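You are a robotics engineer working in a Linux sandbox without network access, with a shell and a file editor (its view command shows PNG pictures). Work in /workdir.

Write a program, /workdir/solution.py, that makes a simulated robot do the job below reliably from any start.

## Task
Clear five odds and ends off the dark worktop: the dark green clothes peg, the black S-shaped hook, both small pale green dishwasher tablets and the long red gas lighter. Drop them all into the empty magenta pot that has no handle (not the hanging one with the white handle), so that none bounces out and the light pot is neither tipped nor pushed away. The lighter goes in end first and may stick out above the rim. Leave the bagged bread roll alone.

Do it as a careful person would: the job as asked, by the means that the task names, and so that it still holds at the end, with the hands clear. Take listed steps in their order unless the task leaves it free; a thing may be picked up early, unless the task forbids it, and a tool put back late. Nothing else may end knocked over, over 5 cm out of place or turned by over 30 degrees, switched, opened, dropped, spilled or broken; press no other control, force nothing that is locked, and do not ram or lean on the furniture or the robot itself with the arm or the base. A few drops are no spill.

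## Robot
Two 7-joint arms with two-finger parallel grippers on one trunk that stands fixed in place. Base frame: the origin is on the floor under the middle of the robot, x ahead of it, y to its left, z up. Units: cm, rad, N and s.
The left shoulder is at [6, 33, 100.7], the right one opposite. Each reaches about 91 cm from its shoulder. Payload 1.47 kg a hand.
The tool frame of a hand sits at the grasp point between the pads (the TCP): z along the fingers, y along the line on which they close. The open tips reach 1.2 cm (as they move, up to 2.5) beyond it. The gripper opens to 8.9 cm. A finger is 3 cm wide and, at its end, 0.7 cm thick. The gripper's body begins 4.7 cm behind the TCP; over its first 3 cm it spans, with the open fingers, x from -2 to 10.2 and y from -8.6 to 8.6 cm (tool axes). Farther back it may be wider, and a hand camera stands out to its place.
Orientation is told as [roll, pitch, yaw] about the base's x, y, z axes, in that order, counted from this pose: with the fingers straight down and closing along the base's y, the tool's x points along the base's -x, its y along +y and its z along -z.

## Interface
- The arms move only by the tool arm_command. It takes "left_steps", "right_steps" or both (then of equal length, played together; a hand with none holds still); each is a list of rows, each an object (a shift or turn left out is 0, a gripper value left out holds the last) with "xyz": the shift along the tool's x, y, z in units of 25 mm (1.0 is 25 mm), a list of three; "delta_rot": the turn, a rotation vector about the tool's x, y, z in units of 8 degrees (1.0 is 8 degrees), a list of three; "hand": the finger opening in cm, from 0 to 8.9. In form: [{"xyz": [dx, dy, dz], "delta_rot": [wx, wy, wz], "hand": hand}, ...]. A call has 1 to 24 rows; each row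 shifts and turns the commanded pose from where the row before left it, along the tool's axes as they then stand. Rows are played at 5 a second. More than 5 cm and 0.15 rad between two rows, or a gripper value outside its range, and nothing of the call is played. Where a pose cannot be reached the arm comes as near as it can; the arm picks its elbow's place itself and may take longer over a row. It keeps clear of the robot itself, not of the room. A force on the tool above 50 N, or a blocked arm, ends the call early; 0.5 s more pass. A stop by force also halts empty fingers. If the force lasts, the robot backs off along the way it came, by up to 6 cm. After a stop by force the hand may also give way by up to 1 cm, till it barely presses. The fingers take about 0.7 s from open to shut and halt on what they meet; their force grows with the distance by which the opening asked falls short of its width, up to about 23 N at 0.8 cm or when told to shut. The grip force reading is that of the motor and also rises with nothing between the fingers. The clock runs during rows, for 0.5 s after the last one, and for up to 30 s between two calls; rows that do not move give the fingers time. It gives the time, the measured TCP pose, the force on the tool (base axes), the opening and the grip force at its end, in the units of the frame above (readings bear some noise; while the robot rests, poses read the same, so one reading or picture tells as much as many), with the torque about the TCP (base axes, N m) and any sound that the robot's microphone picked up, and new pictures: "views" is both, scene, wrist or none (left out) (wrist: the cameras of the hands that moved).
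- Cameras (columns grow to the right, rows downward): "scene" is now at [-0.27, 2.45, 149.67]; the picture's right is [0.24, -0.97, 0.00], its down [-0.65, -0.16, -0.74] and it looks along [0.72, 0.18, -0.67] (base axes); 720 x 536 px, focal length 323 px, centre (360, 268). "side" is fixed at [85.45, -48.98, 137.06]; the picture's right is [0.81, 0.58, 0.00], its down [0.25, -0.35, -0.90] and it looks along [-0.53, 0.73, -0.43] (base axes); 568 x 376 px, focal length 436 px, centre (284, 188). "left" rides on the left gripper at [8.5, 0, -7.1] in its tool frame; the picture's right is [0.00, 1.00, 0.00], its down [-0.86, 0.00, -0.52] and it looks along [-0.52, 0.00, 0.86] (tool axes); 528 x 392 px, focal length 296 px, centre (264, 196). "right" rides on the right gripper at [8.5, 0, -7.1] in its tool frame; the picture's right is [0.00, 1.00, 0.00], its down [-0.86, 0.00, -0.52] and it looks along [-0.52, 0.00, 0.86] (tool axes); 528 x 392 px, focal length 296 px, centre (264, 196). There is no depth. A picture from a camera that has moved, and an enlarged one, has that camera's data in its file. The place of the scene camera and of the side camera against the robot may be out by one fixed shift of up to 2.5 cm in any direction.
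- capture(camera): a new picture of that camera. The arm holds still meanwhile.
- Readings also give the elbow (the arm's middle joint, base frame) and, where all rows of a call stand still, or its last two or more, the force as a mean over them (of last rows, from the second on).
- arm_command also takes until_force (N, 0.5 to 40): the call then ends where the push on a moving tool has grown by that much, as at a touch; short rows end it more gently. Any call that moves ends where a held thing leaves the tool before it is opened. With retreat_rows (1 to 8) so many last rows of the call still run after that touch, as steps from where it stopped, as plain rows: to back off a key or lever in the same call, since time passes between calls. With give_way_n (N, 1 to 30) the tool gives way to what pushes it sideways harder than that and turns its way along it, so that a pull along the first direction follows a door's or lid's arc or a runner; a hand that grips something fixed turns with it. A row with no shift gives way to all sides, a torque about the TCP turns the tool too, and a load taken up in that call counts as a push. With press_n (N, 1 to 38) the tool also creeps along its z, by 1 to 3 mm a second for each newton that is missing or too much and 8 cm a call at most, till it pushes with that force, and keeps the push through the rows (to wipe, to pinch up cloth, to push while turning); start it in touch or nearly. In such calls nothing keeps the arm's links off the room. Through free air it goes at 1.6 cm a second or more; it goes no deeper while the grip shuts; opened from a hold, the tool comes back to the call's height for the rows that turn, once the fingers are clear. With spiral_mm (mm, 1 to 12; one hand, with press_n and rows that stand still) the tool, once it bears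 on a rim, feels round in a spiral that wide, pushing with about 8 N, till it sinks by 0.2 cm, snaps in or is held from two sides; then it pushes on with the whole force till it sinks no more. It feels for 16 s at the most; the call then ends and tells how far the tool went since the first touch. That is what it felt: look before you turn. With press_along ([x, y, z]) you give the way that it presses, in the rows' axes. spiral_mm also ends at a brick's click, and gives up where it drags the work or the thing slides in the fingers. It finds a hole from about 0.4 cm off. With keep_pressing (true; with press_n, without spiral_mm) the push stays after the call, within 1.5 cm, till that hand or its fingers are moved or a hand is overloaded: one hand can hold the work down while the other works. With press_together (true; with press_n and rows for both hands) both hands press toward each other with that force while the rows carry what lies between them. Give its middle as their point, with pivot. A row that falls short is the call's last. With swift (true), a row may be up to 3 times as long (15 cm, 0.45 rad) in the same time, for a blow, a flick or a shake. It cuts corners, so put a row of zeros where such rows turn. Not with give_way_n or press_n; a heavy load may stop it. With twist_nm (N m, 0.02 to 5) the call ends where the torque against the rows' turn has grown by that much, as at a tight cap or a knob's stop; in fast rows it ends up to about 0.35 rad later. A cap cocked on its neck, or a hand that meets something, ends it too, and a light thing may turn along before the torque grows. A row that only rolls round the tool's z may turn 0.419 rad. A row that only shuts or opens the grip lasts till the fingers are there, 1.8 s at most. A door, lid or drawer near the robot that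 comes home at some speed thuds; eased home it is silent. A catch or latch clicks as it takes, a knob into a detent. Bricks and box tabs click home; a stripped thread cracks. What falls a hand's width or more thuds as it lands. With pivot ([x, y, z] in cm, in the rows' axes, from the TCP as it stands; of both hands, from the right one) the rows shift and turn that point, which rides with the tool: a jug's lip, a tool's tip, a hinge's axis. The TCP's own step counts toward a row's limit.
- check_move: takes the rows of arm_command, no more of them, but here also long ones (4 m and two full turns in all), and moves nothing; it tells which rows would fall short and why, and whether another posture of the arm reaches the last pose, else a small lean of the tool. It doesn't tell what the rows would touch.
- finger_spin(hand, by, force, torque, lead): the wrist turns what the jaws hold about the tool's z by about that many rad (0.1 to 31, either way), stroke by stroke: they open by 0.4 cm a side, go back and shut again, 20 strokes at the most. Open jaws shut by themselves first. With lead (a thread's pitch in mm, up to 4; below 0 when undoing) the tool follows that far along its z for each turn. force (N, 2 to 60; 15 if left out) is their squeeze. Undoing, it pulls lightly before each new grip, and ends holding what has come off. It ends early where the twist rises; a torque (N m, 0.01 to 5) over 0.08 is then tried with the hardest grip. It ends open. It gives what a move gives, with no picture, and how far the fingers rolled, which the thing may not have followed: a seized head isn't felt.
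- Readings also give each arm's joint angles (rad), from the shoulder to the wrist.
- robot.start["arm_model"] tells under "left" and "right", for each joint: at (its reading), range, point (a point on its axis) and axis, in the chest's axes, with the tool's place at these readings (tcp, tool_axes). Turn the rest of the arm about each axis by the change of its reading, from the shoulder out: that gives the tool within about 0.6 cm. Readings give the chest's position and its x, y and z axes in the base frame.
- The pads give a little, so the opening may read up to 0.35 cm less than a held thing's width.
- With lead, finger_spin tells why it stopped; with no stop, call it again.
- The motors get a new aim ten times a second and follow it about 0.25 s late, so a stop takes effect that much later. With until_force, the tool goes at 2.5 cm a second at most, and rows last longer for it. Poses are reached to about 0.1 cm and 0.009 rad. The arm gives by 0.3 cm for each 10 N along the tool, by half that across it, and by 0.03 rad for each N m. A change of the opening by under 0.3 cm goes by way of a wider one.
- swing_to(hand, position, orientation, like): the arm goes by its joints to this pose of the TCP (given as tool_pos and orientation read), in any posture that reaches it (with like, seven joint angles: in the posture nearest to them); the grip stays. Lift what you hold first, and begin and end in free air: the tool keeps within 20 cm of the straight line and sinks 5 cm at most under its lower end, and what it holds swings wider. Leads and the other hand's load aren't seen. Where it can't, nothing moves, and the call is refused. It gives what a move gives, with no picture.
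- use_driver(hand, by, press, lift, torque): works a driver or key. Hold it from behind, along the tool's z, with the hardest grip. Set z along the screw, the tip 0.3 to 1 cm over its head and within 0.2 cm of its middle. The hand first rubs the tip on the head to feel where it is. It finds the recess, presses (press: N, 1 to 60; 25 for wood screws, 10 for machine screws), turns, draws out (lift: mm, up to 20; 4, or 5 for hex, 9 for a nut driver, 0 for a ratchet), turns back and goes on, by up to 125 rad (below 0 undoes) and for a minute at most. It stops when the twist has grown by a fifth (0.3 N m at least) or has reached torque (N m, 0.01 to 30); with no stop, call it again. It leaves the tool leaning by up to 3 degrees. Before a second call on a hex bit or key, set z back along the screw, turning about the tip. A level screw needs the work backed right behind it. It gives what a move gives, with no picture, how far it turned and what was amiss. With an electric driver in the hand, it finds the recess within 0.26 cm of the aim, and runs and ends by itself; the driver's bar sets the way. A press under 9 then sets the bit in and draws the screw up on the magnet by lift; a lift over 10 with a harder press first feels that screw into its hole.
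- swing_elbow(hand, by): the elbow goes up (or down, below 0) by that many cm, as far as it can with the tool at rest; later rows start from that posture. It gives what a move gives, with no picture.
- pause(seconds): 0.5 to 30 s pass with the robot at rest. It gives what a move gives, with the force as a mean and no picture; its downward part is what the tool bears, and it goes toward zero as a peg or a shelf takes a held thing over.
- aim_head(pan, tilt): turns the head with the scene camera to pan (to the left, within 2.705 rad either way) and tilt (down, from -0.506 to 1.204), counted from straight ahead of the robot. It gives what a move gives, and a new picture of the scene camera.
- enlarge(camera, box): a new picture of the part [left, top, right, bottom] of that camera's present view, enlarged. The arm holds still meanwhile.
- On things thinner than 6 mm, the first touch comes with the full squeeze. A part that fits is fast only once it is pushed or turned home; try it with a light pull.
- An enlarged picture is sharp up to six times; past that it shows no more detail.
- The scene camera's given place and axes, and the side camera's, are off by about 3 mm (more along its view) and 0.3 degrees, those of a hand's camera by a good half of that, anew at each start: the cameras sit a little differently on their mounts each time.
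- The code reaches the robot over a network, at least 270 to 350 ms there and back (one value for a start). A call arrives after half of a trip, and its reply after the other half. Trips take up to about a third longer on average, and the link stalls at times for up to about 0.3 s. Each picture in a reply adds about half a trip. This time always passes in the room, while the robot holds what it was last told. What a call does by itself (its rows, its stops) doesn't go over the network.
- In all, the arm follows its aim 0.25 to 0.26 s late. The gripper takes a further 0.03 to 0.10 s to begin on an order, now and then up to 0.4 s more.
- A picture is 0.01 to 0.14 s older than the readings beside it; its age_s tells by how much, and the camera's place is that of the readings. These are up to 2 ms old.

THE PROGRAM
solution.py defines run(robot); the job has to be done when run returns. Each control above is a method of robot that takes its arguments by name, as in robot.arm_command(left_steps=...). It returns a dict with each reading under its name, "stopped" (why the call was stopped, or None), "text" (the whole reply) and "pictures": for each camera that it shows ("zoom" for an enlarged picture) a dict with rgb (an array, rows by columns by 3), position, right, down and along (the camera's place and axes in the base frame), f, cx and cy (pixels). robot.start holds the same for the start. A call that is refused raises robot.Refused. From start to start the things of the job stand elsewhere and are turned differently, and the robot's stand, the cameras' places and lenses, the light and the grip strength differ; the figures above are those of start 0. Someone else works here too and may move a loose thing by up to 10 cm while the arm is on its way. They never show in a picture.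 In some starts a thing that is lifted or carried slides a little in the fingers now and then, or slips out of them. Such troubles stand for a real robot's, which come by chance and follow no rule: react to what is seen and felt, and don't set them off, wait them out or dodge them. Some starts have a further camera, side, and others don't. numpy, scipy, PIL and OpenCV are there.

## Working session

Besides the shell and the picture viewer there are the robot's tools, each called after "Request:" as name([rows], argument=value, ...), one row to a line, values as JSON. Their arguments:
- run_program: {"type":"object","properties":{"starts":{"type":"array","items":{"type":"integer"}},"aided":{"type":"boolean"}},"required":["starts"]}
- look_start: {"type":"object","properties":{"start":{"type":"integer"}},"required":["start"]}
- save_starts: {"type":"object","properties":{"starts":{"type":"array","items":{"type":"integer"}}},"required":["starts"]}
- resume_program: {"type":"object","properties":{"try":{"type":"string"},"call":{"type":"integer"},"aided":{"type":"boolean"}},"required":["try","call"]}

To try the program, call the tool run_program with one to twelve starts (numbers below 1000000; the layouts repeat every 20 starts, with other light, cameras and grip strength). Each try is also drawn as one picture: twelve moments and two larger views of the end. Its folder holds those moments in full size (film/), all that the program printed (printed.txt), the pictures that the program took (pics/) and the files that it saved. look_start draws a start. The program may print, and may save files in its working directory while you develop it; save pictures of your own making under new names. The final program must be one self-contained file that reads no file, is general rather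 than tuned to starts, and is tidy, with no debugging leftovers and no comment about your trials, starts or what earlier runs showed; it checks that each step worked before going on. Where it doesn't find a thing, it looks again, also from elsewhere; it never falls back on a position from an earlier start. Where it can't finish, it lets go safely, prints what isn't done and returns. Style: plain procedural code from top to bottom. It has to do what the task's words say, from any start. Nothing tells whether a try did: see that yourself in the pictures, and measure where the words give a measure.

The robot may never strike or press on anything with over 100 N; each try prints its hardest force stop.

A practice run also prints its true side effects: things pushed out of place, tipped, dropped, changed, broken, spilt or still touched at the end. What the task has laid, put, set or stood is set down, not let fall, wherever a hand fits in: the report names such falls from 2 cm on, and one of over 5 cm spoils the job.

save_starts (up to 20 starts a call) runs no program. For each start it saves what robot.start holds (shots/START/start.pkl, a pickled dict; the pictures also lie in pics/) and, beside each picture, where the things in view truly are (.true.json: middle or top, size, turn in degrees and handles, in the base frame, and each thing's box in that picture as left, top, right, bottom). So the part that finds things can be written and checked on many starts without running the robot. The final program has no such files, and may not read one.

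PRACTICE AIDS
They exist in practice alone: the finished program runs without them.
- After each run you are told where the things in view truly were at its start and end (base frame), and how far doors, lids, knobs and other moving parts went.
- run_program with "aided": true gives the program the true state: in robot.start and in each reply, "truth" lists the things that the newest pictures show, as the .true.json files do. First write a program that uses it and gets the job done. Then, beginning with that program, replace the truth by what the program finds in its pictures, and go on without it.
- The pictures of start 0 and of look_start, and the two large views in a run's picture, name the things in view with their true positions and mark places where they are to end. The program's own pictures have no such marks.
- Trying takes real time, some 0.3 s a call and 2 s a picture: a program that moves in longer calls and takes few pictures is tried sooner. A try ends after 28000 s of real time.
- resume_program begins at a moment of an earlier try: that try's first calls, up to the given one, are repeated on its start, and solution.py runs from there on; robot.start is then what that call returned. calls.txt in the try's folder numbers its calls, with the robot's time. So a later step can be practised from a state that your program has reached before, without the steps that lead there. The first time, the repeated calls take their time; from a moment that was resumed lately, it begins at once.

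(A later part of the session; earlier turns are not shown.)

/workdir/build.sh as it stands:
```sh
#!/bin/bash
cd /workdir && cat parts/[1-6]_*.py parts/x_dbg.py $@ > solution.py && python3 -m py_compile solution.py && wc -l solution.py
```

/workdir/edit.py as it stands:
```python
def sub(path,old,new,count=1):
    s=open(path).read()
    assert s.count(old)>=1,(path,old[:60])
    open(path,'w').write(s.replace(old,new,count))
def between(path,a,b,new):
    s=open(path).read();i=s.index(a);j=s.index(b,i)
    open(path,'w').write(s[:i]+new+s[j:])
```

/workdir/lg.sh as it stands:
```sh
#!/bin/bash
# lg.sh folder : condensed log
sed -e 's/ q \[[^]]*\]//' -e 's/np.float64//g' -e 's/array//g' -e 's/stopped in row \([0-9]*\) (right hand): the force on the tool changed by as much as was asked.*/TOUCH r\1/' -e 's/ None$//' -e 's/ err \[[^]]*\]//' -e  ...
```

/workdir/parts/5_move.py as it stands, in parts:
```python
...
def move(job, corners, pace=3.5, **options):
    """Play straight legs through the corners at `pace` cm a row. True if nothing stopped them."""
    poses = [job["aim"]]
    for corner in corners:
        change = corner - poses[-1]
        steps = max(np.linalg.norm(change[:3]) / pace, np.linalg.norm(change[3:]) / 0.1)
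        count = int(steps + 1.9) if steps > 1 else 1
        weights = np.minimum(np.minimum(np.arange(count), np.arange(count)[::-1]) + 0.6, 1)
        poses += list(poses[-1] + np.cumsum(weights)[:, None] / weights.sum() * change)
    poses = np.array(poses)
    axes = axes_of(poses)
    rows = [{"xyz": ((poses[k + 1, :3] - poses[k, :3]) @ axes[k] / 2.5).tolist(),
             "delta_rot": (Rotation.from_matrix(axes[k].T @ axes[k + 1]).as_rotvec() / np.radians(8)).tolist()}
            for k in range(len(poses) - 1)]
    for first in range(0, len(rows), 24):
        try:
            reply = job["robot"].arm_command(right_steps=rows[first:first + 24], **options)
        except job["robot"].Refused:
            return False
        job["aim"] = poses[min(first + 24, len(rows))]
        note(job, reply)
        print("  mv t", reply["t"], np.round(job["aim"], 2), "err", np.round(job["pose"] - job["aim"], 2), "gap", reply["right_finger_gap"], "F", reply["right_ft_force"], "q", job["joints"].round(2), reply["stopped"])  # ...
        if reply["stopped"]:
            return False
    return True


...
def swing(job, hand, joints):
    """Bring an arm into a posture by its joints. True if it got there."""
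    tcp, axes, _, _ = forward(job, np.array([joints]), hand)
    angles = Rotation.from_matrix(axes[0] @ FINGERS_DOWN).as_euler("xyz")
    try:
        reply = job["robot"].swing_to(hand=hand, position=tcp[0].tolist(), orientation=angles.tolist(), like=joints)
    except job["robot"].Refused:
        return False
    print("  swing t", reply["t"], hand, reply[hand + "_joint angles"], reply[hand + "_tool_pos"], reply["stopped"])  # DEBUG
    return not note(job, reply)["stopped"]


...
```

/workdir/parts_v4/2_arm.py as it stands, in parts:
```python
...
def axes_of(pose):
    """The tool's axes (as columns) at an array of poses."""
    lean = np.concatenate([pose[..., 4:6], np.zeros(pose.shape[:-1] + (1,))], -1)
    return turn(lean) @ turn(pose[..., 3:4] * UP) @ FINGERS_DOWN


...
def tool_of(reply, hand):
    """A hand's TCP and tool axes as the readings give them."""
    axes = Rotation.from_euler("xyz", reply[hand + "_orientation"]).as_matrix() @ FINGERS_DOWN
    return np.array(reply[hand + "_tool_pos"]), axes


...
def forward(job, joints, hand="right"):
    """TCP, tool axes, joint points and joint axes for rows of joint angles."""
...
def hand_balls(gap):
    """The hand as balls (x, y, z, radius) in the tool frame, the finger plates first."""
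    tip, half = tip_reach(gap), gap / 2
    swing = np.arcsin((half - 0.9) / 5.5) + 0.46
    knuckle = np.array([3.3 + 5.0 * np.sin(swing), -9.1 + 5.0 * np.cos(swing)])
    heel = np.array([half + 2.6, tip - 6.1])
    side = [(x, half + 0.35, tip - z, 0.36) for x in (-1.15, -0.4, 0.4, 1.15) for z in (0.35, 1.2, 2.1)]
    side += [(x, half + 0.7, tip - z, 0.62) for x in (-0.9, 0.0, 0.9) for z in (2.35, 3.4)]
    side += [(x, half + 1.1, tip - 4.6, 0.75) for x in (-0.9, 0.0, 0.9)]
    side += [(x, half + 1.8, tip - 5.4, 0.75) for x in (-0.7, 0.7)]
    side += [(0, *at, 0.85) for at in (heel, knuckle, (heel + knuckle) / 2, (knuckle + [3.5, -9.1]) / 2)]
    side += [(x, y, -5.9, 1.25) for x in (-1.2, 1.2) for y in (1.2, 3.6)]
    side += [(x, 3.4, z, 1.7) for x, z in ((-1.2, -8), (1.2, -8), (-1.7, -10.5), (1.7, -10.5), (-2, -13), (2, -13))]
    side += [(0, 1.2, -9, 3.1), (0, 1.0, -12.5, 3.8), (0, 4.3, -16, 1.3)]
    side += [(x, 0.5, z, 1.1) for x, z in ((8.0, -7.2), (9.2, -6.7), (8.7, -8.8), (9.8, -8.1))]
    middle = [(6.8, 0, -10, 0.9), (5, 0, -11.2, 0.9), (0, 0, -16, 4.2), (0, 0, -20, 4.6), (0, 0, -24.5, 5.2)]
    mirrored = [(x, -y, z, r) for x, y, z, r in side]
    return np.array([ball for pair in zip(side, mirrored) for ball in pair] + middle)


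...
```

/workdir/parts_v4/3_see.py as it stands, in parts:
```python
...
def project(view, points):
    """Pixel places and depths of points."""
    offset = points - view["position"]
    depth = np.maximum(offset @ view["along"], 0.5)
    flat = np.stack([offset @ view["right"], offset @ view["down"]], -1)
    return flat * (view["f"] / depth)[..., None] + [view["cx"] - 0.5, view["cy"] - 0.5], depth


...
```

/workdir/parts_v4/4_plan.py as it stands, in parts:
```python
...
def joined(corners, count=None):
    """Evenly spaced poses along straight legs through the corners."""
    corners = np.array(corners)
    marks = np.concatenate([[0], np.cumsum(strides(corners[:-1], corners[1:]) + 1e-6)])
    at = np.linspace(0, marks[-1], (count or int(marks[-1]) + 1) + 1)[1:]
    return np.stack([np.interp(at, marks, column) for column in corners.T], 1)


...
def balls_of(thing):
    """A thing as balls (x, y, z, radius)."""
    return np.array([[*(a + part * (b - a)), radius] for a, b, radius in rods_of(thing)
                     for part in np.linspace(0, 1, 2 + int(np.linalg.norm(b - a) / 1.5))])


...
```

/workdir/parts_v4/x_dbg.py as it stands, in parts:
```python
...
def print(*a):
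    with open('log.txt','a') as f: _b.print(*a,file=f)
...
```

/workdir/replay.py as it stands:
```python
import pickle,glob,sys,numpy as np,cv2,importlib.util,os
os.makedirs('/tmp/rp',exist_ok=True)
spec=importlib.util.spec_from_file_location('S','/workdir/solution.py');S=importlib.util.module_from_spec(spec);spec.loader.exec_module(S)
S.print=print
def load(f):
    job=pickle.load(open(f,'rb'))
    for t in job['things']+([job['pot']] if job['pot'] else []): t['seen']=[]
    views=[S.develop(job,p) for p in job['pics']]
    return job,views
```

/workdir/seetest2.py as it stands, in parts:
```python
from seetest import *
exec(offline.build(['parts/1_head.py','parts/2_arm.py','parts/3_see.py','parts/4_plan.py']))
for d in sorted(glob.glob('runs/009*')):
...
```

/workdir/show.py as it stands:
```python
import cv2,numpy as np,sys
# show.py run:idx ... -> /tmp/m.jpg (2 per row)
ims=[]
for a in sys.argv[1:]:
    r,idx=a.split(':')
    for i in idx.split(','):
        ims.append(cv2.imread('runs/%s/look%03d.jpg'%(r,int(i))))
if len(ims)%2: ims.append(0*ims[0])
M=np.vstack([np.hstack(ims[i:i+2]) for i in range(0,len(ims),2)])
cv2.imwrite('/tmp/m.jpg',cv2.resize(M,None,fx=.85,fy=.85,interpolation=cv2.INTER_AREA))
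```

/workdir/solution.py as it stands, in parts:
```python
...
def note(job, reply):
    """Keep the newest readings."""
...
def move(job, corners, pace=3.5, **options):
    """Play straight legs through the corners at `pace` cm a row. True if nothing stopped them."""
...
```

```bash
cd /workdir && ./lg.sh 015_start60 | sed -n '/== lighter/,$p' | head -60; ./lg.sh 015_start60 | grep -E '^ look' | awk '{print $1,$3,$4,$5,$6}' | tr '\n' ';'; ls runs/015_start60 runs/015_start60/film | tr '\n' ' '
```

```text
== lighter [55.69 -3.75 87.46] [56.56 3.13 89.41 -1.89 0.81 -0.27] 6.1 1.15
 gap 6.1 6.11 0.0 [-0.2, 0.4, -0.1]
 mv t 226.9 [54.68 -2.6 94.66 -1.89 0.81 -0.27] gap 6.11 F [0.2, -0.5, -0.2]
 look17 pot [63.35 8.99 86.32] True 0.58 lig* r1 [55.8 -3.7] y173 e0.45
 at hover (True, (0.18)) (([56.54, 3.23, 89.41, -1.86, 0.82, -0.25]), (6.1), (0.98))
 gap 6.1 6.11 0.0 [0.3, 0.2, 0.1]
 mv t 233.5 [54.8 -2.55 94.66 -1.86 0.82 -0.25] gap 6.11 F [0.2, 0.8, -0.6]
 mv t 235.0 [55.56 -0.02 92.36 -1.86 0.82 -0.25] gap 6.11 F [1.5, 0.6, 0.1]
 mv t 237.6 [56.28 2.37 90.19 -1.86 0.82 -0.25] gap 6.11 F [-1.0, 0.1, -0.3]
 mv t 240.9 [56.45 3.26 89.01 -1.87 0.82 -0.25] gap 6.11 F [0.0, 0.0, 0.8] TOUCH r12
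 higher -0.0 86.5
 mv t 242.0 [56.54 3.23 89.4 -1.86 0.82 -0.25] gap 6.11 F [0.0, 0.3, -0.3]
 gap 0 3.2 27.8 [0.3, 0.1, -0.6]
 mv t 245.4 [56. 1.43 91.04 -1.86 0.82 -0.25] gap 3.2 F [-0.5, -0.6, -0.4]
 mv t 251.7 [ 62.59 8.37 112.61 0.04 -0.1 -0.52] gap 3.2 F [0.2, 0.3, -0.3]
 held 2 ((1.79), ([ 3.15, -0.16, -1.82]))
 look18 pot [63.29 9. 86.33] True 0.67 
 over pot True (([60.24, 5.68, 99.27, 0.22, 0.31, -1.01]), (0.18))
 mv t 256.2 [ 60.24 5.68 112.27 0.22 0.31 -1.01] gap 3.15 F [-0.4, 0.0, -0.8]
 held 2 ((2.67), ([3.4 , 0.84, 0.81]))
 look19 pot [63.29 9.03 86.26] True 0.67 
 over pot True (([60.23, 5.71, 99.19, 0.22, 0.31, -1.01]), (0.18))
 mv t 258.9 [ 60.23 5.71 112.19 0.22 0.31 -1.01] gap 3.15 F [0.2, -0.2, -0.3]
 mv t 261.3 [ 60.3 5.48 104.96 0.23 0.31 -1.02] gap 0.0 F [-0.4, 0.1, 0.7] stopped in row 6 (right hand): the held thing left the tool; the commanded pose is now the measured one
 mv t 265.0 [ 60.23 5.63 101.59 0.23 0.31 -1.02] gap 0.0 F [1.0, -0.2, 0.4] TOUCH r14
 spot [-1.5 -2.1 0.3] height 2.3952331656437735
 gap 5.2 5.23 0.1 [0.0, -1.0, 0.0]
 mv t 270.7 [ 54.38 3.83 107.98 0.23 0.31 -1.02] gap 5.23 F [-1.2, -0.6, -0.9]
 mv t 276.5 [ 59.41 6.4 110.75 -2.06 0.32 -0.53] gap 5.23 F [-0.2, 0.9, -0.5]
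 mv t 278.4 [ 60.39 6.9 111.29 -2.51 0.32 -0.44] gap 5.23 F [-0.4, 0.2, -0.3]
 gap 8.9 8.86 0.1 [0.2, 0.6, 0.6]
 look20 pot [63.3 8.99 86.28] True 0.77 lig* r1 [56.2 5.5] y96 e0.57
 change 29.9925
 mv t 284.6 [ 45.03 -12.02 111.54 -2.65 0.26 -0.48] gap 8.86 F [0.4, -0.4, -0.1]
look3 [62.86 9.08 86.3 ];look4 [62.9 9.05 86.31] True;look5 [62.89 9.04 86.28] True;look6 [63.04 9.01 86.33] True;look7 [63.22 8.98 86.36] True;look8 [63.32 8.99 86.38] True;look9 [63.33 8.97 86.42] True;look10 [63.3 8.96 86.42] True;look11 [63.32 8.99 86.39] True;look12 [63.29 9. 86.41] True;look13 [63.28 8.99 86.42] True;look14 [63.27 9.01 86.4 ];look15 [63.36 9.01 86.35] True;look16 [63.35 9.01 86.35] True;look17 [63.35 8.99 86.32] True;look18 [63.29 9. 86.33] True;look19 [63.29 9.03 86.26] True;look20 [63.3 8.99 86.28] True;runs/015_start60: calls.txt film film.png log.txt look001.pkl look002.pkl look003.jpg look003.pkl look004.jpg look004.pkl look005.jpg look005.pkl look006.jpg look006.pkl look007.jpg look007.pkl look008.jpg look008.pkl look009.jpg look009.pkl look010.jpg look010.pkl look011.jpg look011.pkl look012.jpg look012.pkl look013.jpg look013.pkl look014.jpg look014.pkl look015.jpg look015.pkl look016.jpg look016.pkl look017.jpg look017.pkl look018.jpg look018.pkl look019.jpg look019.pkl look020.jpg look020.pkl pics printed.txt solution.py  runs/015_start60/film: 00_0s.png 01_24s.png 02_38s.png 03_60s.png 04_85s.png 05_109s.png 06_126s.png 07_153s.png 08_180s.png 09_214s.png 10_241s.png 11_285s.png 
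```

View /workdir/runs/015_start60/film.png

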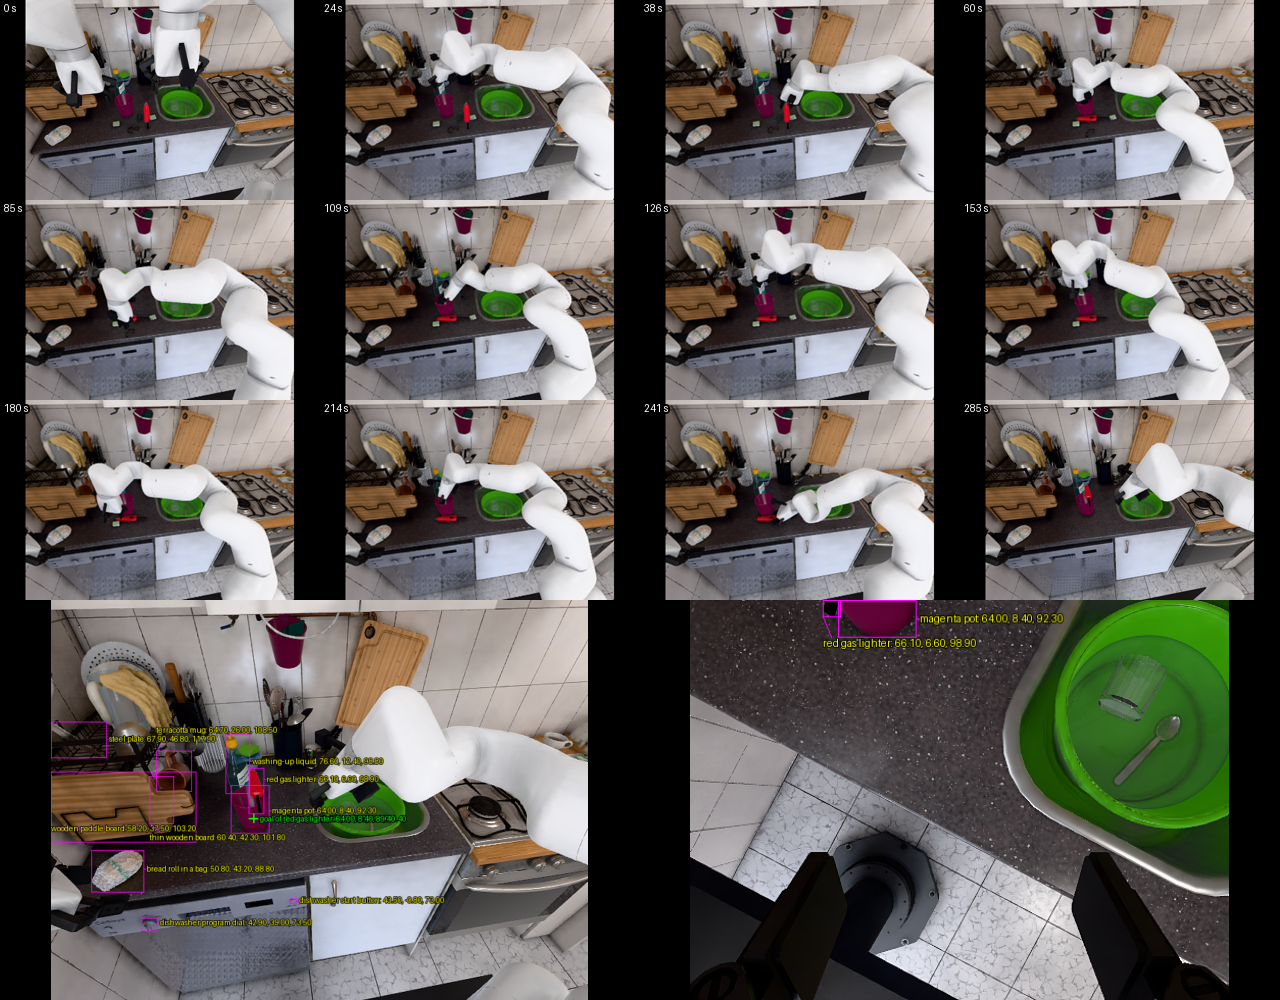

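```bash
cd /workdir && sed -e 's/np.float64//g' -e 's/array//g' -e 's/  */ /g' runs/015_start60/log.txt | sed -n '1,34p' | cut -c1-260; python3 show.py 015_start60:5,6,7,18,19,20
```

```text
 swing t 1.9 left [-0.017, -0.244, 0.175, 1.595, -0.007, 1.805, -2.395] [42.54, 26.71, 120.49] None
 swing t 7.8 left [-0.506, -1.307, 0.0, 2.709, 0.684, 1.485, 1.943] [29.24, 28.56, 110.15] None
pot [63.03 8.97 86.18] 0.544930338667247 corner None
 mv t 15.0 [ 49.1 -5.62 113.34 -2.25 0.24 -0.4 ] err [-0.03 -0.04 -0.02 0. 0. -0. ] gap 8.86 F [-0.4, 0.3, 0.2] q [ 0.35 -0.25 0.19 2. 0.06 0.92 -0.37] None
 mv t 16.7 [ 51.96 -4.91 111.21 -2.59 0.28 -0.46] err [-0.07 -0.07 0.02 -0. -0. 0. ] gap 8.86 F [0.2, -0.4, 0.7] q [ 0.3 -0.2 0.22 2.04 0.07 0.76 -0.05] None
 edges 0.19 0.23
pot [62.85 9.09 86.29] 0.5667571317624576 corner [ 44.2 -10.31 86.29]
 look3 pot [62.86 9.08 86.3 ] True 0.59 lig* r0 [48.9 -3.1] y-41 e0.42 | peg* r0 [57.3 1.2] y164 e0.34 | hoo* r0 [48.9 5.5] y88 e0.00 | tab* r0 [54.6 14.9] y-175 e0.24 | tab* r0 [56.1 -6.6] y10 e0.17
 mv t 23.5 [ 59.97 6.94 111.33 -2.5 0.32 -0.43] err [-0.06 0.11 0.08 0. 0. -0. ] gap 8.86 F [-0.3, 0.1, 0.2] q [ 0.39 0.28 0.3 1.49 -0.12 0.84 0.07] None
 look4 pot [62.9 9.05 86.31] True 0.62 lig* r0 [48.9 -3.1] y-44 e0.56 | peg* r0 [57.3 1.2] y-12 e0.32 | hoo* r0 [49. 5.5] y87 e0.00 | tab* r0 [54.6 14.8] y0 e0.26 | tab* r0 [56.1 -6.7] y12 e0.25
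 change False
== peg [57.27 1.18 86.46] [57.07 0.26 89.56 -3.36 0.41 -0.09] 3.2 1.35
 gap 3.2 3.18 0.0 [0.8, -0.3, 0.2] None
 mv t 32.3 [56.36 -2.91 96.87 -3.36 0.41 -0.09] err [ 0.02 -0.16 -0.01 -0. -0. 0. ] gap 3.18 F [0.7, 0.6, 0.3] q [0.22 0.22 0.24 1.87 0.38 0.83 0.44] None
 look5 pot [62.89 9.04 86.28] True 0.67 lig r0 [48.9 -3.1] y-44 e0.56 | hoo r0 [49. 5.5] y87 e0.00 | peg* r0 [57.3 1.2] y-12 e0.29 | tab* r0 [56.1 -6.6] y-167 e0.31 | tab* r0 [54.6 14.7] y-177 e0.44
 at hover (True, (0.01)) (([57.07, 0.27, 89.56, -3.35, 0.41, -0.09]), (3.2), (1.39))
 gap 3.2 3.18 0.1 [-0.2, -0.1, -0.2] None
 mv t 39.0 [56.4 -2.91 96.87 -3.35 0.41 -0.09] err [ 0.06 -0.11 0.04 -0. -0. -0. ] gap 3.18 F [0.6, 0.0, -0.3] q [0.22 0.22 0.24 1.86 0.37 0.83 0.43] None
 mv t 40.5 [56.69 -1.52 93.67 -3.35 0.41 -0.09] err [ 0.05 0.03 -0.01 -0. -0. 0. ] gap 3.18 F [0.5, 0.1, -0.7] q [0.24 0.29 0.25 1.87 0.37 0.75 0.44] None
 mv t 43.0 [56.97 -0.21 90.65 -3.35 0.41 -0.09] err [ 0.02 -0.03 -0.01 -0. -0. 0. ] gap 3.18 F [0.0, 0.0, 0.3] q [0.26 0.35 0.26 1.88 0.37 0.68 0.44] None
 mv t 45.5 [57.03 0.23 89.63 -3.35 0.41 -0.09] err [0. 0. 0. 0. 0. 0.] gap 3.18 F [-0.6, -0.7, 0.5] q [0.27 0.38 0.26 1.88 0.36 0.66 0.44] stopped in row 8 (right hand): the force on the tool changed by as much as was asked; the commanded pose now lies on the 
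 higher 0.27 86.57
 mv t 46.7 [57.07 0.27 89.83 -3.35 0.41 -0.09] err [-0.03 0.07 -0.03 -0. -0. 0. ] gap 3.18 F [0.2, 0.7, -0.1] q [0.27 0.38 0.26 1.87 0.36 0.66 0.44] None
 gap 0 1.19 27.7 [0.5, 0.7, 0.5] None
 mv t 49.6 [56.86 -0.72 92.12 -3.35 0.41 -0.09] err [-0. 0.09 -0.01 -0. -0. 0. ] gap 1.19 F [-0.5, 0.2, 0.1] q [0.25 0.32 0.25 1.87 0.37 0.71 0.44] None
 mv t 54.2 [ 61.79 8.51 106.01 -2.62 0.12 -0.21] err [-0.08 -0.09 0.03 -0. -0. -0. ] gap 1.19 F [-0.1, 0.3, 0.3] q [ 0.52 0.65 0.25 0.95 -0.2 1.31 0.2 ] None
 look6 pot [63.04 9.01 86.33] True 0.81 lig r0 [48.9 -3.1] y-44 e0.56 | hoo r0 [49. 5.5] y87 e0.00 | tab* r0 [56.1 -6.6] y-167 e0.31 | tab* r0 [54.6 14.7] y-177 e0.44
 over pot True (([62.46, 8.77, 96.53, -2.62, 0.12, -0.21]), (1.17))
 mv t 57.2 [ 61.94 8.47 106.06 -2.62 0.12 -0.21] err [-0.08 -0.06 -0.06 -0. -0. -0. ] gap 1.19 F [-0.1, 0.7, 0.0] q [ 0.52 0.66 0.25 0.94 -0.2 1.32 0.2 ] None
 mv t 59.9 [62.46 8.77 96.53 -2.62 0.12 -0.21] err [-0.05 0.07 -0.03 -0. -0. -0. ] gap 1.19 F [-0.1, -0.4, -1.2] q [ 0.49 0.66 0.24 1.21 -0.21 1.05 0.23] None
 gap 2.3899999999999997 2.46 0.1 [0.3, 0.0, -0.2] None
 mv t 63.2 [ 61.94 8.47 106.06 -2.62 0.12 -0.21] err [ 0.01 -0.01 -0.05 0. 0. -0. ] gap 2.46 F [1.1, 0.7, 0.4] q [ 0.52 0.66 0.24 0.93 -0.2 1.32 0.19] None
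 mv t 65.4 [ 60.14 6.87 111.36 -2.51 0.32 -0.43] err [-0.16 -0.06 -0.01 0. 0. 0. ] gap 2.46 F [-0.4, -0.2, -0.3] q [ 0.38 0.28 0.3 1.49 -0.11 0.84 0.06] None
 gap 8.9 8.86 0.1 [0.9, -0.4, -0.1] None
```

View /tmp/m.jpg

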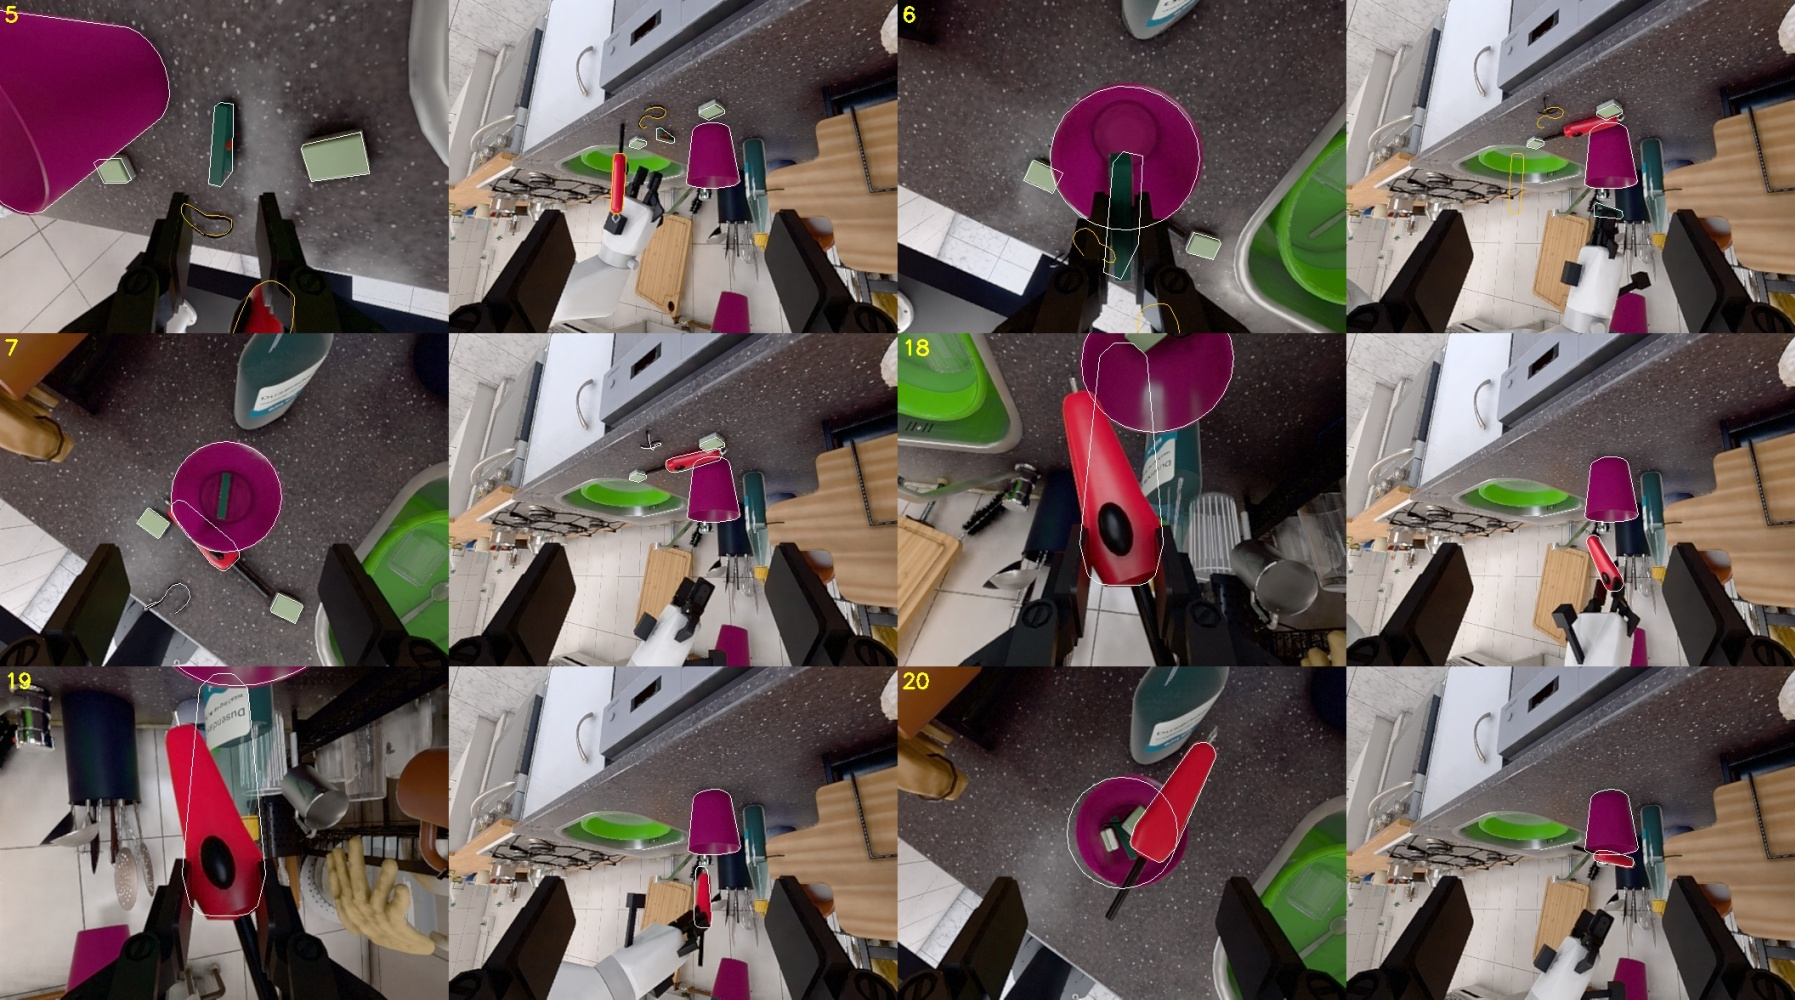

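```bash
cd /workdir && cat > /tmp/g.py <<'E'
import sys;sys.path.insert(0,'/workdir')
from replay import *
ims=[]
for f in sys.argv[1:]:
    r,i=f.split(':')
    job,views=load(f'runs/{r}/look{int(i):03d}.pkl');v=views[1]
    tcp,ax=S.tool_of(job['reply'],'right');B=S.hand_balls(job['reply']['right_finger_gap'])
    P=tcp+B[:,:3]@ax.T;px,d=S.project(v,P)
    c,dd=S.project(v,tcp-11*ax[:,2]);k=220/(17*v['f']/dd)
    im=(255*(v['rgb'][:,:,::-1]/255)**.8).astype('u1')
    a=cv2.warpAffine(im,np.array([[k,0,220-k*c[0]],[0,k,220-k*c[1]]]),(440,440),flags=cv2.INTER_CUBIC)
    m=np.zeros((440,440),'u1')
    for p,q,b in zip(px,d,B): cv2.circle(m,tuple(np.round(k*(p-c)+220).astype(int)),int(b[3]*v['f']/q*k),1,-1)
    cv2.drawContours(a,cv2.findContours(m,cv2.RETR_EXTERNAL,cv2.CHAIN_APPROX_NONE)[0],-1,(0,200,0),1)
    see=(v['position']-tcp)@ax
    cv2.putText(a,f'{f} az{np.degrees(np.arctan2(see[1],see[0])):.0f}',(3,15),0,.5,(255,0,0),1);ims.append(a)
while len(ims)%3: ims.append(0*ims[0])
cv2.imwrite('/tmp/m.jpg',np.vstack([np.hstack(ims[i:i+3]) for i in range(0,len(ims),3)]))
E
python3 /tmp/g.py 015_start60:5 015_start60:6 015_start60:7 015_start60:18 015_start60:19 015_start60:17
cat > /tmp/h.py <<'E'
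import sys;sys.path.insert(0,'/workdir')
from replay import *
job,views=load('runs/015_start60/look005.pkl')
L=[t for t in job['things'] if t['kind']=='lighter'][0]
P=S.balls_of(L);B=S.hand_balls(3.2)
path=S.joined([[59.97,6.94,111.33,-2.5,.32,-.43],[56.36,-2.91,96.87,-3.36,.41,-.09],[57.07,.27,89.6,-3.35,.41,-.09],[56.86,-.72,92.12,-3.35,.41,-.09],[61.79,8.51,106.01,-2.62,.12,-.21]],30)
for p in path:
    Q=(P[:,:3]-p[:3])@S.axes_of(p);D=np.linalg.norm(Q[:,None]-B[:,:3],axis=2)-P[:,3,None]-B[:,3]
    i,j=np.unravel_index(D.argmin(),D.shape)
    if D.min()<5: print(p[:3].round(1),round(D.min(),1),'lighter in tool',Q[i].round(1),'ball',B[j])
E
python3 /tmp/h.py
```

```text
[ 57.9   1.2 102.9] 4.6 lighter in tool [-8.4  1.7 -5.4] ball [-1.2   1.2  -5.9   1.25]
[ 57.6   0.3 101.6] 3.9 lighter in tool [-7.8  1.2 -6. ] ball [ 0.   1.2 -9.   3.1]
[ 57.3  -0.5 100.4] 3.4 lighter in tool [-7.3  0.5 -6.5] ball [ 0.   1.2 -9.   3.1]
[56.9 -1.3 99.2] 3.1 lighter in tool [-7.1 -0.2 -7. ] ball [ 0.  -1.2 -9.   3.1]
[56.6 -2.1 98. ] 2.8 lighter in tool [-7.1 -0.9 -7.6] ball [ 0.  -1.2 -9.   3.1]
[56.4 -2.9 96.8] 2.9 lighter in tool [-7.2 -1.6 -8.2] ball [ 0.  -1.2 -9.   3.1]
[56.5 -2.3 95.4] 2.7 lighter in tool [-7.2 -1.7 -9.7] ball [  0.   -1.  -12.5   3.8]
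[56.6 -1.6 94. ] 2.3 lighter in tool [ -7.2  -1.7 -11.3] ball [  0.   -1.  -12.5   3.8]
[56.8 -1.  92.5] 2.2 lighter in tool [ -7.2  -1.7 -12.8] ball [  0.   -1.  -12.5   3.8]
[56.9 -0.4 91.1] 2.1 lighter in tool [ -7.   -0.4 -11.8] ball [  0.   -1.  -12.5   3.8]
[57.1  0.2 89.7] 1.9 lighter in tool [ -7.2  -1.7 -15.9] ball [  0.    0.  -16.    4.2]
[57.  -0.3 90.9] 2.0 lighter in tool [ -7.2  -1.6 -14.6] ball [  0.    0.  -16.    4.2]
[56.9 -0.6 92.3] 2.1 lighter in tool [ -7.2  -0.9 -12. ] ball [  0.   -1.  -12.5   3.8]
[57.4  0.3 93.6] 2.2 lighter in tool [ -7.3  -0.3 -12.6] ball [  0.   -1.  -12.5   3.8]
[57.8  1.1 94.8] 2.5 lighter in tool [ -7.6   0.8 -11.8] ball [  0.    1.  -12.5   3.8]
[58.3  1.9 96.1] 3.1 lighter in tool [ -8.1   1.7 -11.1] ball [  0.    1.  -12.5   3.8]
[58.7  2.7 97.3] 4.1 lighter in tool [ -8.7   2.6 -10.2] ball [  0.    1.  -12.5   3.8]
[59.1  3.6 98.6] 5.0 lighter in tool [-9.6  3.3 -9.3] ball [ -1.7   3.4 -10.5   1.7]
```

View /tmp/m.jpg

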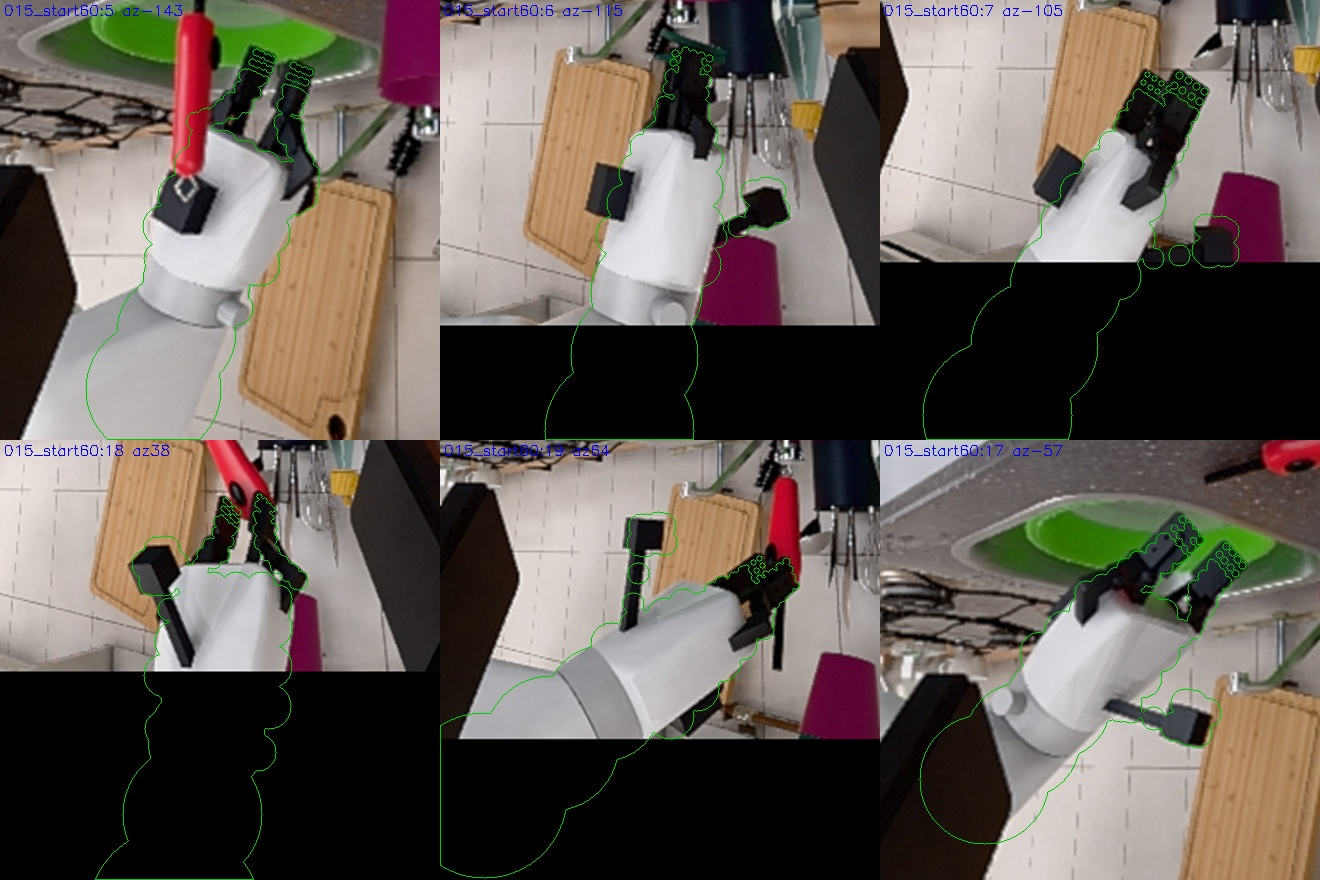

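```bash
cd /workdir && cat > /tmp/g2.py <<'E'
import sys,itertools;sys.path.insert(0,'/workdir')
from replay import *
lo,hi=eval(sys.argv[1])
C=[]
for f in sorted(glob.glob('runs/015_*/look*.pkl')):
    job=pickle.load(open(f,'rb'));v={k:np.asarray(x) for k,x in job['pics'][1].items()}
    tcp,ax=S.tool_of(job['reply'],'right');m=tcp+ax@[-4,0,-10];see=(v['position']-m)@ax
    c,_=S.project(v,m)
    if 40<c[0]<490 and 40<c[1]<355: C.append((np.degrees(np.arctan2(see[1],see[0]))%360,np.degrees(np.arcsin(see[2]/np.linalg.norm(see))),np.linalg.norm(see),f))
ims=[]
for want in (70,90,110,140,180,220,250,270):
    az,el,dist,f=min(C,key=lambda c:abs(c[0]-want)+.4*abs(c[1])+.5*c[2])
    job=pickle.load(open(f,'rb'));v={k:np.asarray(x) for k,x in job['pics'][1].items()}
    tcp,ax=S.tool_of(job['reply'],'right')
    c,dd=S.project(v,tcp+ax@[-2,0,-10]);k=180/(9*v['f']/dd)
    im=(255*(v['rgb'][:,:,::-1]/255)**.6).astype('u1')
    a=cv2.warpAffine(im,np.array([[k,0,180-k*c[0]],[0,k,180-k*c[1]]]),(360,360),flags=cv2.INTER_CUBIC)
    K=np.array(list(itertools.product(*zip(lo,hi))));px=np.round(k*(S.project(v,tcp+K@ax.T)[0]-c)+180).astype(int)
    for i,j in itertools.combinations(range(8),2):
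        if (K[i]!=K[j]).sum()==1: cv2.line(a,tuple(px[i]),tuple(px[j]),(0,255,0),1)
    cv2.putText(a,f'{f[14:16]}:{f[-7:-4]} az{az:.0f} el{el:.0f}',(3,15),0,.5,(255,0,0),1);ims.append(a)
cv2.imwrite('/tmp/m.jpg',np.vstack([np.hstack(ims[:4]),np.hstack(ims[4:])]))
E
python3 /tmp/g2.py "(-5.2,-1.7,-11.8),(-2.8,1.7,-8.2)"
```

```text
(no output)
```

View /tmp/m.jpg

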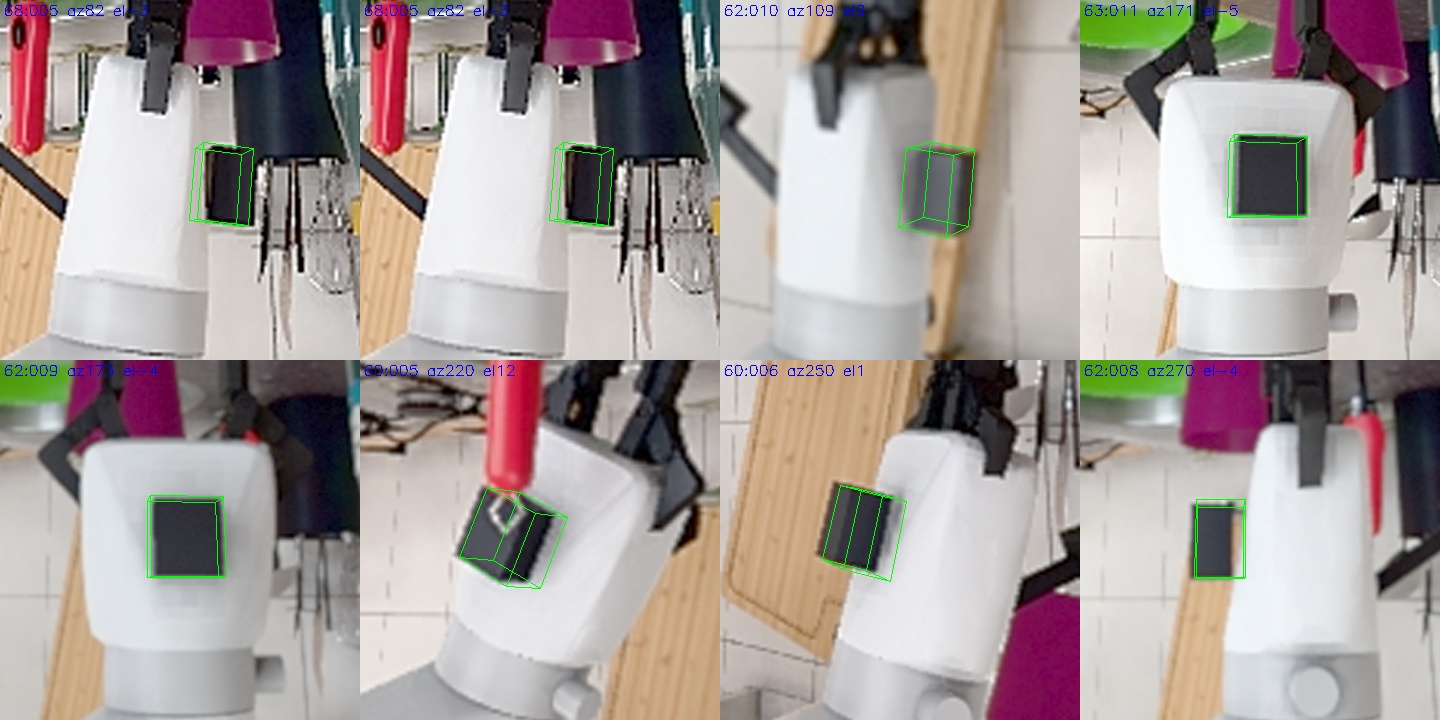

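```bash
cd /workdir && sed -n 14,30p runs/015_start60/calls.txt | cut -c1-140; grep -l "left the tool" runs/01[0-35]*/log.txt; cp solution.py /tmp/solution_keep.py; cat > /tmp/t_probe.py <<'E'

def run(robot):
    start = robot.start
    m=_p.load(open('/workdir/runs/015_start60/look005.pkl','rb')) if False else None
    job={"robot":robot,"shoulder":np.array([6.,-33,100.7])}
    note(job,start)
    ims=[]
    for p in ([56.55,-2.2,95.2],[56.69,-1.52,93.67],[56.85,-.8,92.0],[57.03,.23,89.8],[56.86,-.72,92.12],[58.0,1.4,95.3]):
        move(job,[np.array([*p,-3.35,.41,-.09])],pace=1)
        r=robot.enlarge(camera='left',box=[150,110,290,290])['pictures']['zoom']['rgb']
        ims.append(cv2.resize(r[:,:,::-1],(280,360)))
    cv2.imwrite('probe.jpg',np.hstack(ims))
E
./build.sh /tmp/t_probe.py
```

```text
14 29.2 s arm_command
15 32.3 s arm_command
16 32.7 s capture
17 33.3 s capture
18 37.9 s arm_command
19 39.0 s arm_command
20 40.5 s arm_command
21 43.0 s arm_command
22 45.5 s arm_command
23 46.7 s arm_command
24 48.1 s arm_command
25 49.6 s arm_command
26 54.2 s arm_command
27 54.7 s capture
28 55.3 s capture
29 57.2 s arm_command
30 59.9 s arm_command
runs/015_start60/log.txt
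1393 solution.py
```

Request:
resume_program(try="runs/015_start60", call=19)

```text
start 60: the program ran to its end; ended at 52 s after 12 calls; force stops 0; side effects: none; picture: runs/016_start60/film.png
truly, at the start (base frame, cm): green peg middle [57.4, 1.2, 87.2], turned -12.0 degrees; magenta pot middle [63.0, 9.0, 92.3], turned -90.0 degrees; dishwasher tablet middle [54.7, 14.7, 87.2], turned 3.0 degrees; black S-hook middle [48.9, 5.2, 87.4], turned 1.0 degrees; dishwasher tablet middle [56.2, -6.6, 87.2], turned 12.0 degrees; red gas lighter middle [49.1, -3.0, 96.5], turned 146.0 degrees; lighter's button middle [50.1, -2.2, 95.8], slid to -0.0 (shut 0.0, open 0.3); terracotta mug middle [64.7, 26.0, 108.5], turned -2.0 degrees; wooden paddle board middle [58.2, 37.5, 103.2], turned -90.0 degrees; peg's jaw middle [57.6, 1.2, 88.0], turned to -0.0 degrees (shut 0.0, open 30.0); thin wooden board middle [60.4, 42.3, 101.8], turned -90.0 degrees; small steel bowl middle [72.5, 36.3, 114.7], turned -90.0 degrees; black and white mug middle [67.0, 37.2, 98.1], turned -102.0 degrees
truly, at the end (base frame, cm): green peg middle [57.4, 1.2, 87.2], turned -12.0 degrees; magenta pot middle [63.0, 9.0, 92.3], turned -90.0 degrees; dishwasher tablet middle [54.7, 14.9, 87.2], turned 4.0 degrees; black S-hook middle [48.6, 2.7, 87.5], turned 139.0 degrees; dishwasher tablet middle [56.2, -6.6, 87.2], turned 12.0 degrees; red gas lighter middle [53.9, 5.5, 88.3], turned 148.0 degrees; peg's jaw middle [57.6, 1.2, 88.0], turned to -0.0 degrees (shut 0.0, open 30.0); lighter's button middle [52.8, 5.2, 87.4], slid to -0.0 (shut 0.0, open 0.3); washing-up liquid middle [76.6, 12.4, 98.8], turned -24.0 degrees; dishwasher start button middle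 [43.5, -0.8, 73.0], slid to -0.0 (shut 0.0, open 0.3); terracotta mug middle [64.7, 26.0, 108.5], turned -2.0 degrees; wooden paddle board middle [58.2, 37.5, 103.2], turned -90.0 degrees; bread roll in a bag middle [50.8, 43.2, 88.8]; tap spout middle [85.3, -19.3, 96.2], turned to 0.0 degrees (shut 0.0, open 22.0); thin wooden board middle [60.4, 42.3, 101.8], turned -90.0 degrees; steel ladle middle [92.4, -7.4, 98.3], turned -29.0 degrees
truly, parts that move: lighter's button slides from 0 (shut) to 3 (open) mm: -0 at the start, -0 to -0 on the way, -0 at the end; peg's jaw turns from 0 (shut) to 30 (open) degrees: -0 at the start, -0 to -0 on the way, -0 at the end; dishwasher program dial turns from 0 (shut) to 180 (open) degrees: 0 at the start, 0 to 0 on the way, 0 at the end; dishwasher start button slides from 0 (shut) to 3 (open) mm: -0 at the start, -0 to -0 on the way, -0 at the end; tap spout turns from 0 (shut) to 22 (open) degrees: 0 at the start, 0 to 0 on the way, 0 at the end
```

View /workdir/runs/016_start60/probe.jpg

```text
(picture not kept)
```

```bash
cd /workdir && ./build.sh
```

```text
1381 solution.py
```

```bash
cd /workdir && cat > /tmp/e.py <<'E'
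from edit import *
sub('parts/2_arm.py','''    middle = [(6.8''','''    side += [(-4.4, 0.9, z, 1.5) for z in (-9.2, -11.0)]
    middle = [(6.8''')
E
PYTHONPATH=. python3 /tmp/e.py && ./build.sh && cat > /tmp/g3.py <<'E'
import sys;sys.path.insert(0,'/workdir')
from replay import *
C=[]
for f in sorted(glob.glob('runs/015_*/look*.pkl')+glob.glob('runs/013_*/look*.pkl')):
    job=pickle.load(open(f,'rb'));v={k:np.asarray(x) for k,x in job['pics'][1].items()}
    tcp,ax=S.tool_of(job['reply'],'right');m=tcp+ax@[0,0,-27];see=(v['position']-m)@ax
    c,_=S.project(v,m)
    if 70<c[0]<460 and 70<c[1]<325: C.append((np.degrees(np.arctan2(see[1],see[0]))%360,c[1],f))
ims=[]
for want in range(0,360,60):
    az,el,f=min(C,key=lambda c:abs(c[0]-want)+.2*c[1])
    job=pickle.load(open(f,'rb'));v={k:np.asarray(x) for k,x in job['pics'][1].items()}
    tcp,ax=S.tool_of(job['reply'],'right');B=S.hand_balls(job['reply']['right_finger_gap'])
    links=S.forward(job,job['joints'][None])[2][0]
    arm=links[4]+np.linspace(0,1,6)[:,None]*(links[3]-links[4])
    P=np.vstack([tcp+B[:,:3]@ax.T,arm]);R=np.r_[B[:,3],[6.0,5.5,5.5,6.5,8.0,9.0]];px,d=S.project(v,P)
    c,dd=S.project(v,tcp-19*ax[:,2]);k=240/(24*v['f']/dd)
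    im=(255*(v['rgb'][:,:,::-1]/255)**1.1).astype('u1')
    a=cv2.warpAffine(im,np.array([[k,0,240-k*c[0]],[0,k,240-k*c[1]]]),(480,480),flags=cv2.INTER_CUBIC)
    m=np.zeros((480,480),'u1')
    sph=np.random.default_rng(0).normal(size=(300,3));sph/=np.linalg.norm(sph,axis=1)[:,None]
    for p,r in zip(P,R):
        q=np.clip(k*(S.project(v,p+r*sph)[0]-c)+240,-3000,3000);cv2.fillConvexPoly(m,cv2.convexHull(np.round(q).astype('i4')),1)
    cv2.drawContours(a,cv2.findContours(m,cv2.RETR_EXTERNAL,cv2.CHAIN_APPROX_NONE)[0],-1,(0,200,0),1)
    cv2.putText(a,f'{f[14:16]}:{f[-7:-4]} az{az:.0f}',(3,15),0,.5,(255,0,0),1);ims.append(a)
cv2.imwrite('/tmp/m.jpg',np.vstack([np.hstack(ims[:3]),np.hstack(ims[3:])]))
E
python3 /tmp/g3.py; cat mc.py
```

```text
1382 solution.py
import sys; sys.path.insert(0,'/workdir')
from replay import *
import time
np.set_printoptions(precision=2,suppress=True,linewidth=200)
rng=np.random.default_rng(int(sys.argv[1]));mode=sys.argv[2];N=int(sys.argv[3])
files=['runs/012_start%d/look004.pkl'%s for s in range(48,54)]+['runs/011_start%d/look004.pkl'%s for s in range(42,48)]
res={}
for n in range(N):
    job=pickle.load(open(rng.choice(files),'rb'));job['misses']=[]
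    job['things']=[t for t in job['things'] if t['kind']=='lighter']
    kind=rng.choice(sys.argv[4].split(',') if len(sys.argv)>4 else ['peg','hook','tablet']);rest=0 if rng.random()<.5 else rng.integers(len(S.RESTS[kind]))
    if kind=='lighter': rest=1;job['things']=[]
    room=S.obstacles(job,margin=0)
    for k in range(10000):
        a=rng.uniform(0,6.28);r=rng.uniform(4,9) if mode=='near' else rng.uniform(7,22)
        xy=job['pot']['at'][:2]+r*np.array([np.cos(a),np.sin(a)])
        t=S.resting(job,kind,rest,np.array([rng.uniform(0,6.28),*xy]))
        pts=S.points_of(t) if kind!='lighter' else S.balls_of(t)[:,:3];d=S.distance(room,pts).min()-(1.2 if kind=='lighter' else 0)
        rel=pts-job['corner']
        if mode=='near' and not -0.01<d<0.6: continue
        if d>0.05 and rel[:,0].min()>0 and rel[:,1].min()>0 and rel[:,0].max()<42: break
    job['things'].append(t)
    t0=time.time();o=S.grasp_options(job,t);g=S.reachable(job,o);dt=time.time()-t0
    res.setdefault(kind,[]).append(g is not None)
    if g is None: print(kind,rest,'rel pot',(t['at']-job['pot']['at'])[:2],'abs',t['at'][:2],'yaw',int(np.degrees(np.arctan2(t['axes'][1,0],t['axes'][0,0]))),'d',round(d,1),'opts',len(o),'%.1fs'%dt)
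print({k:(sum(v),len(v)) for k,v in res.items()})
```

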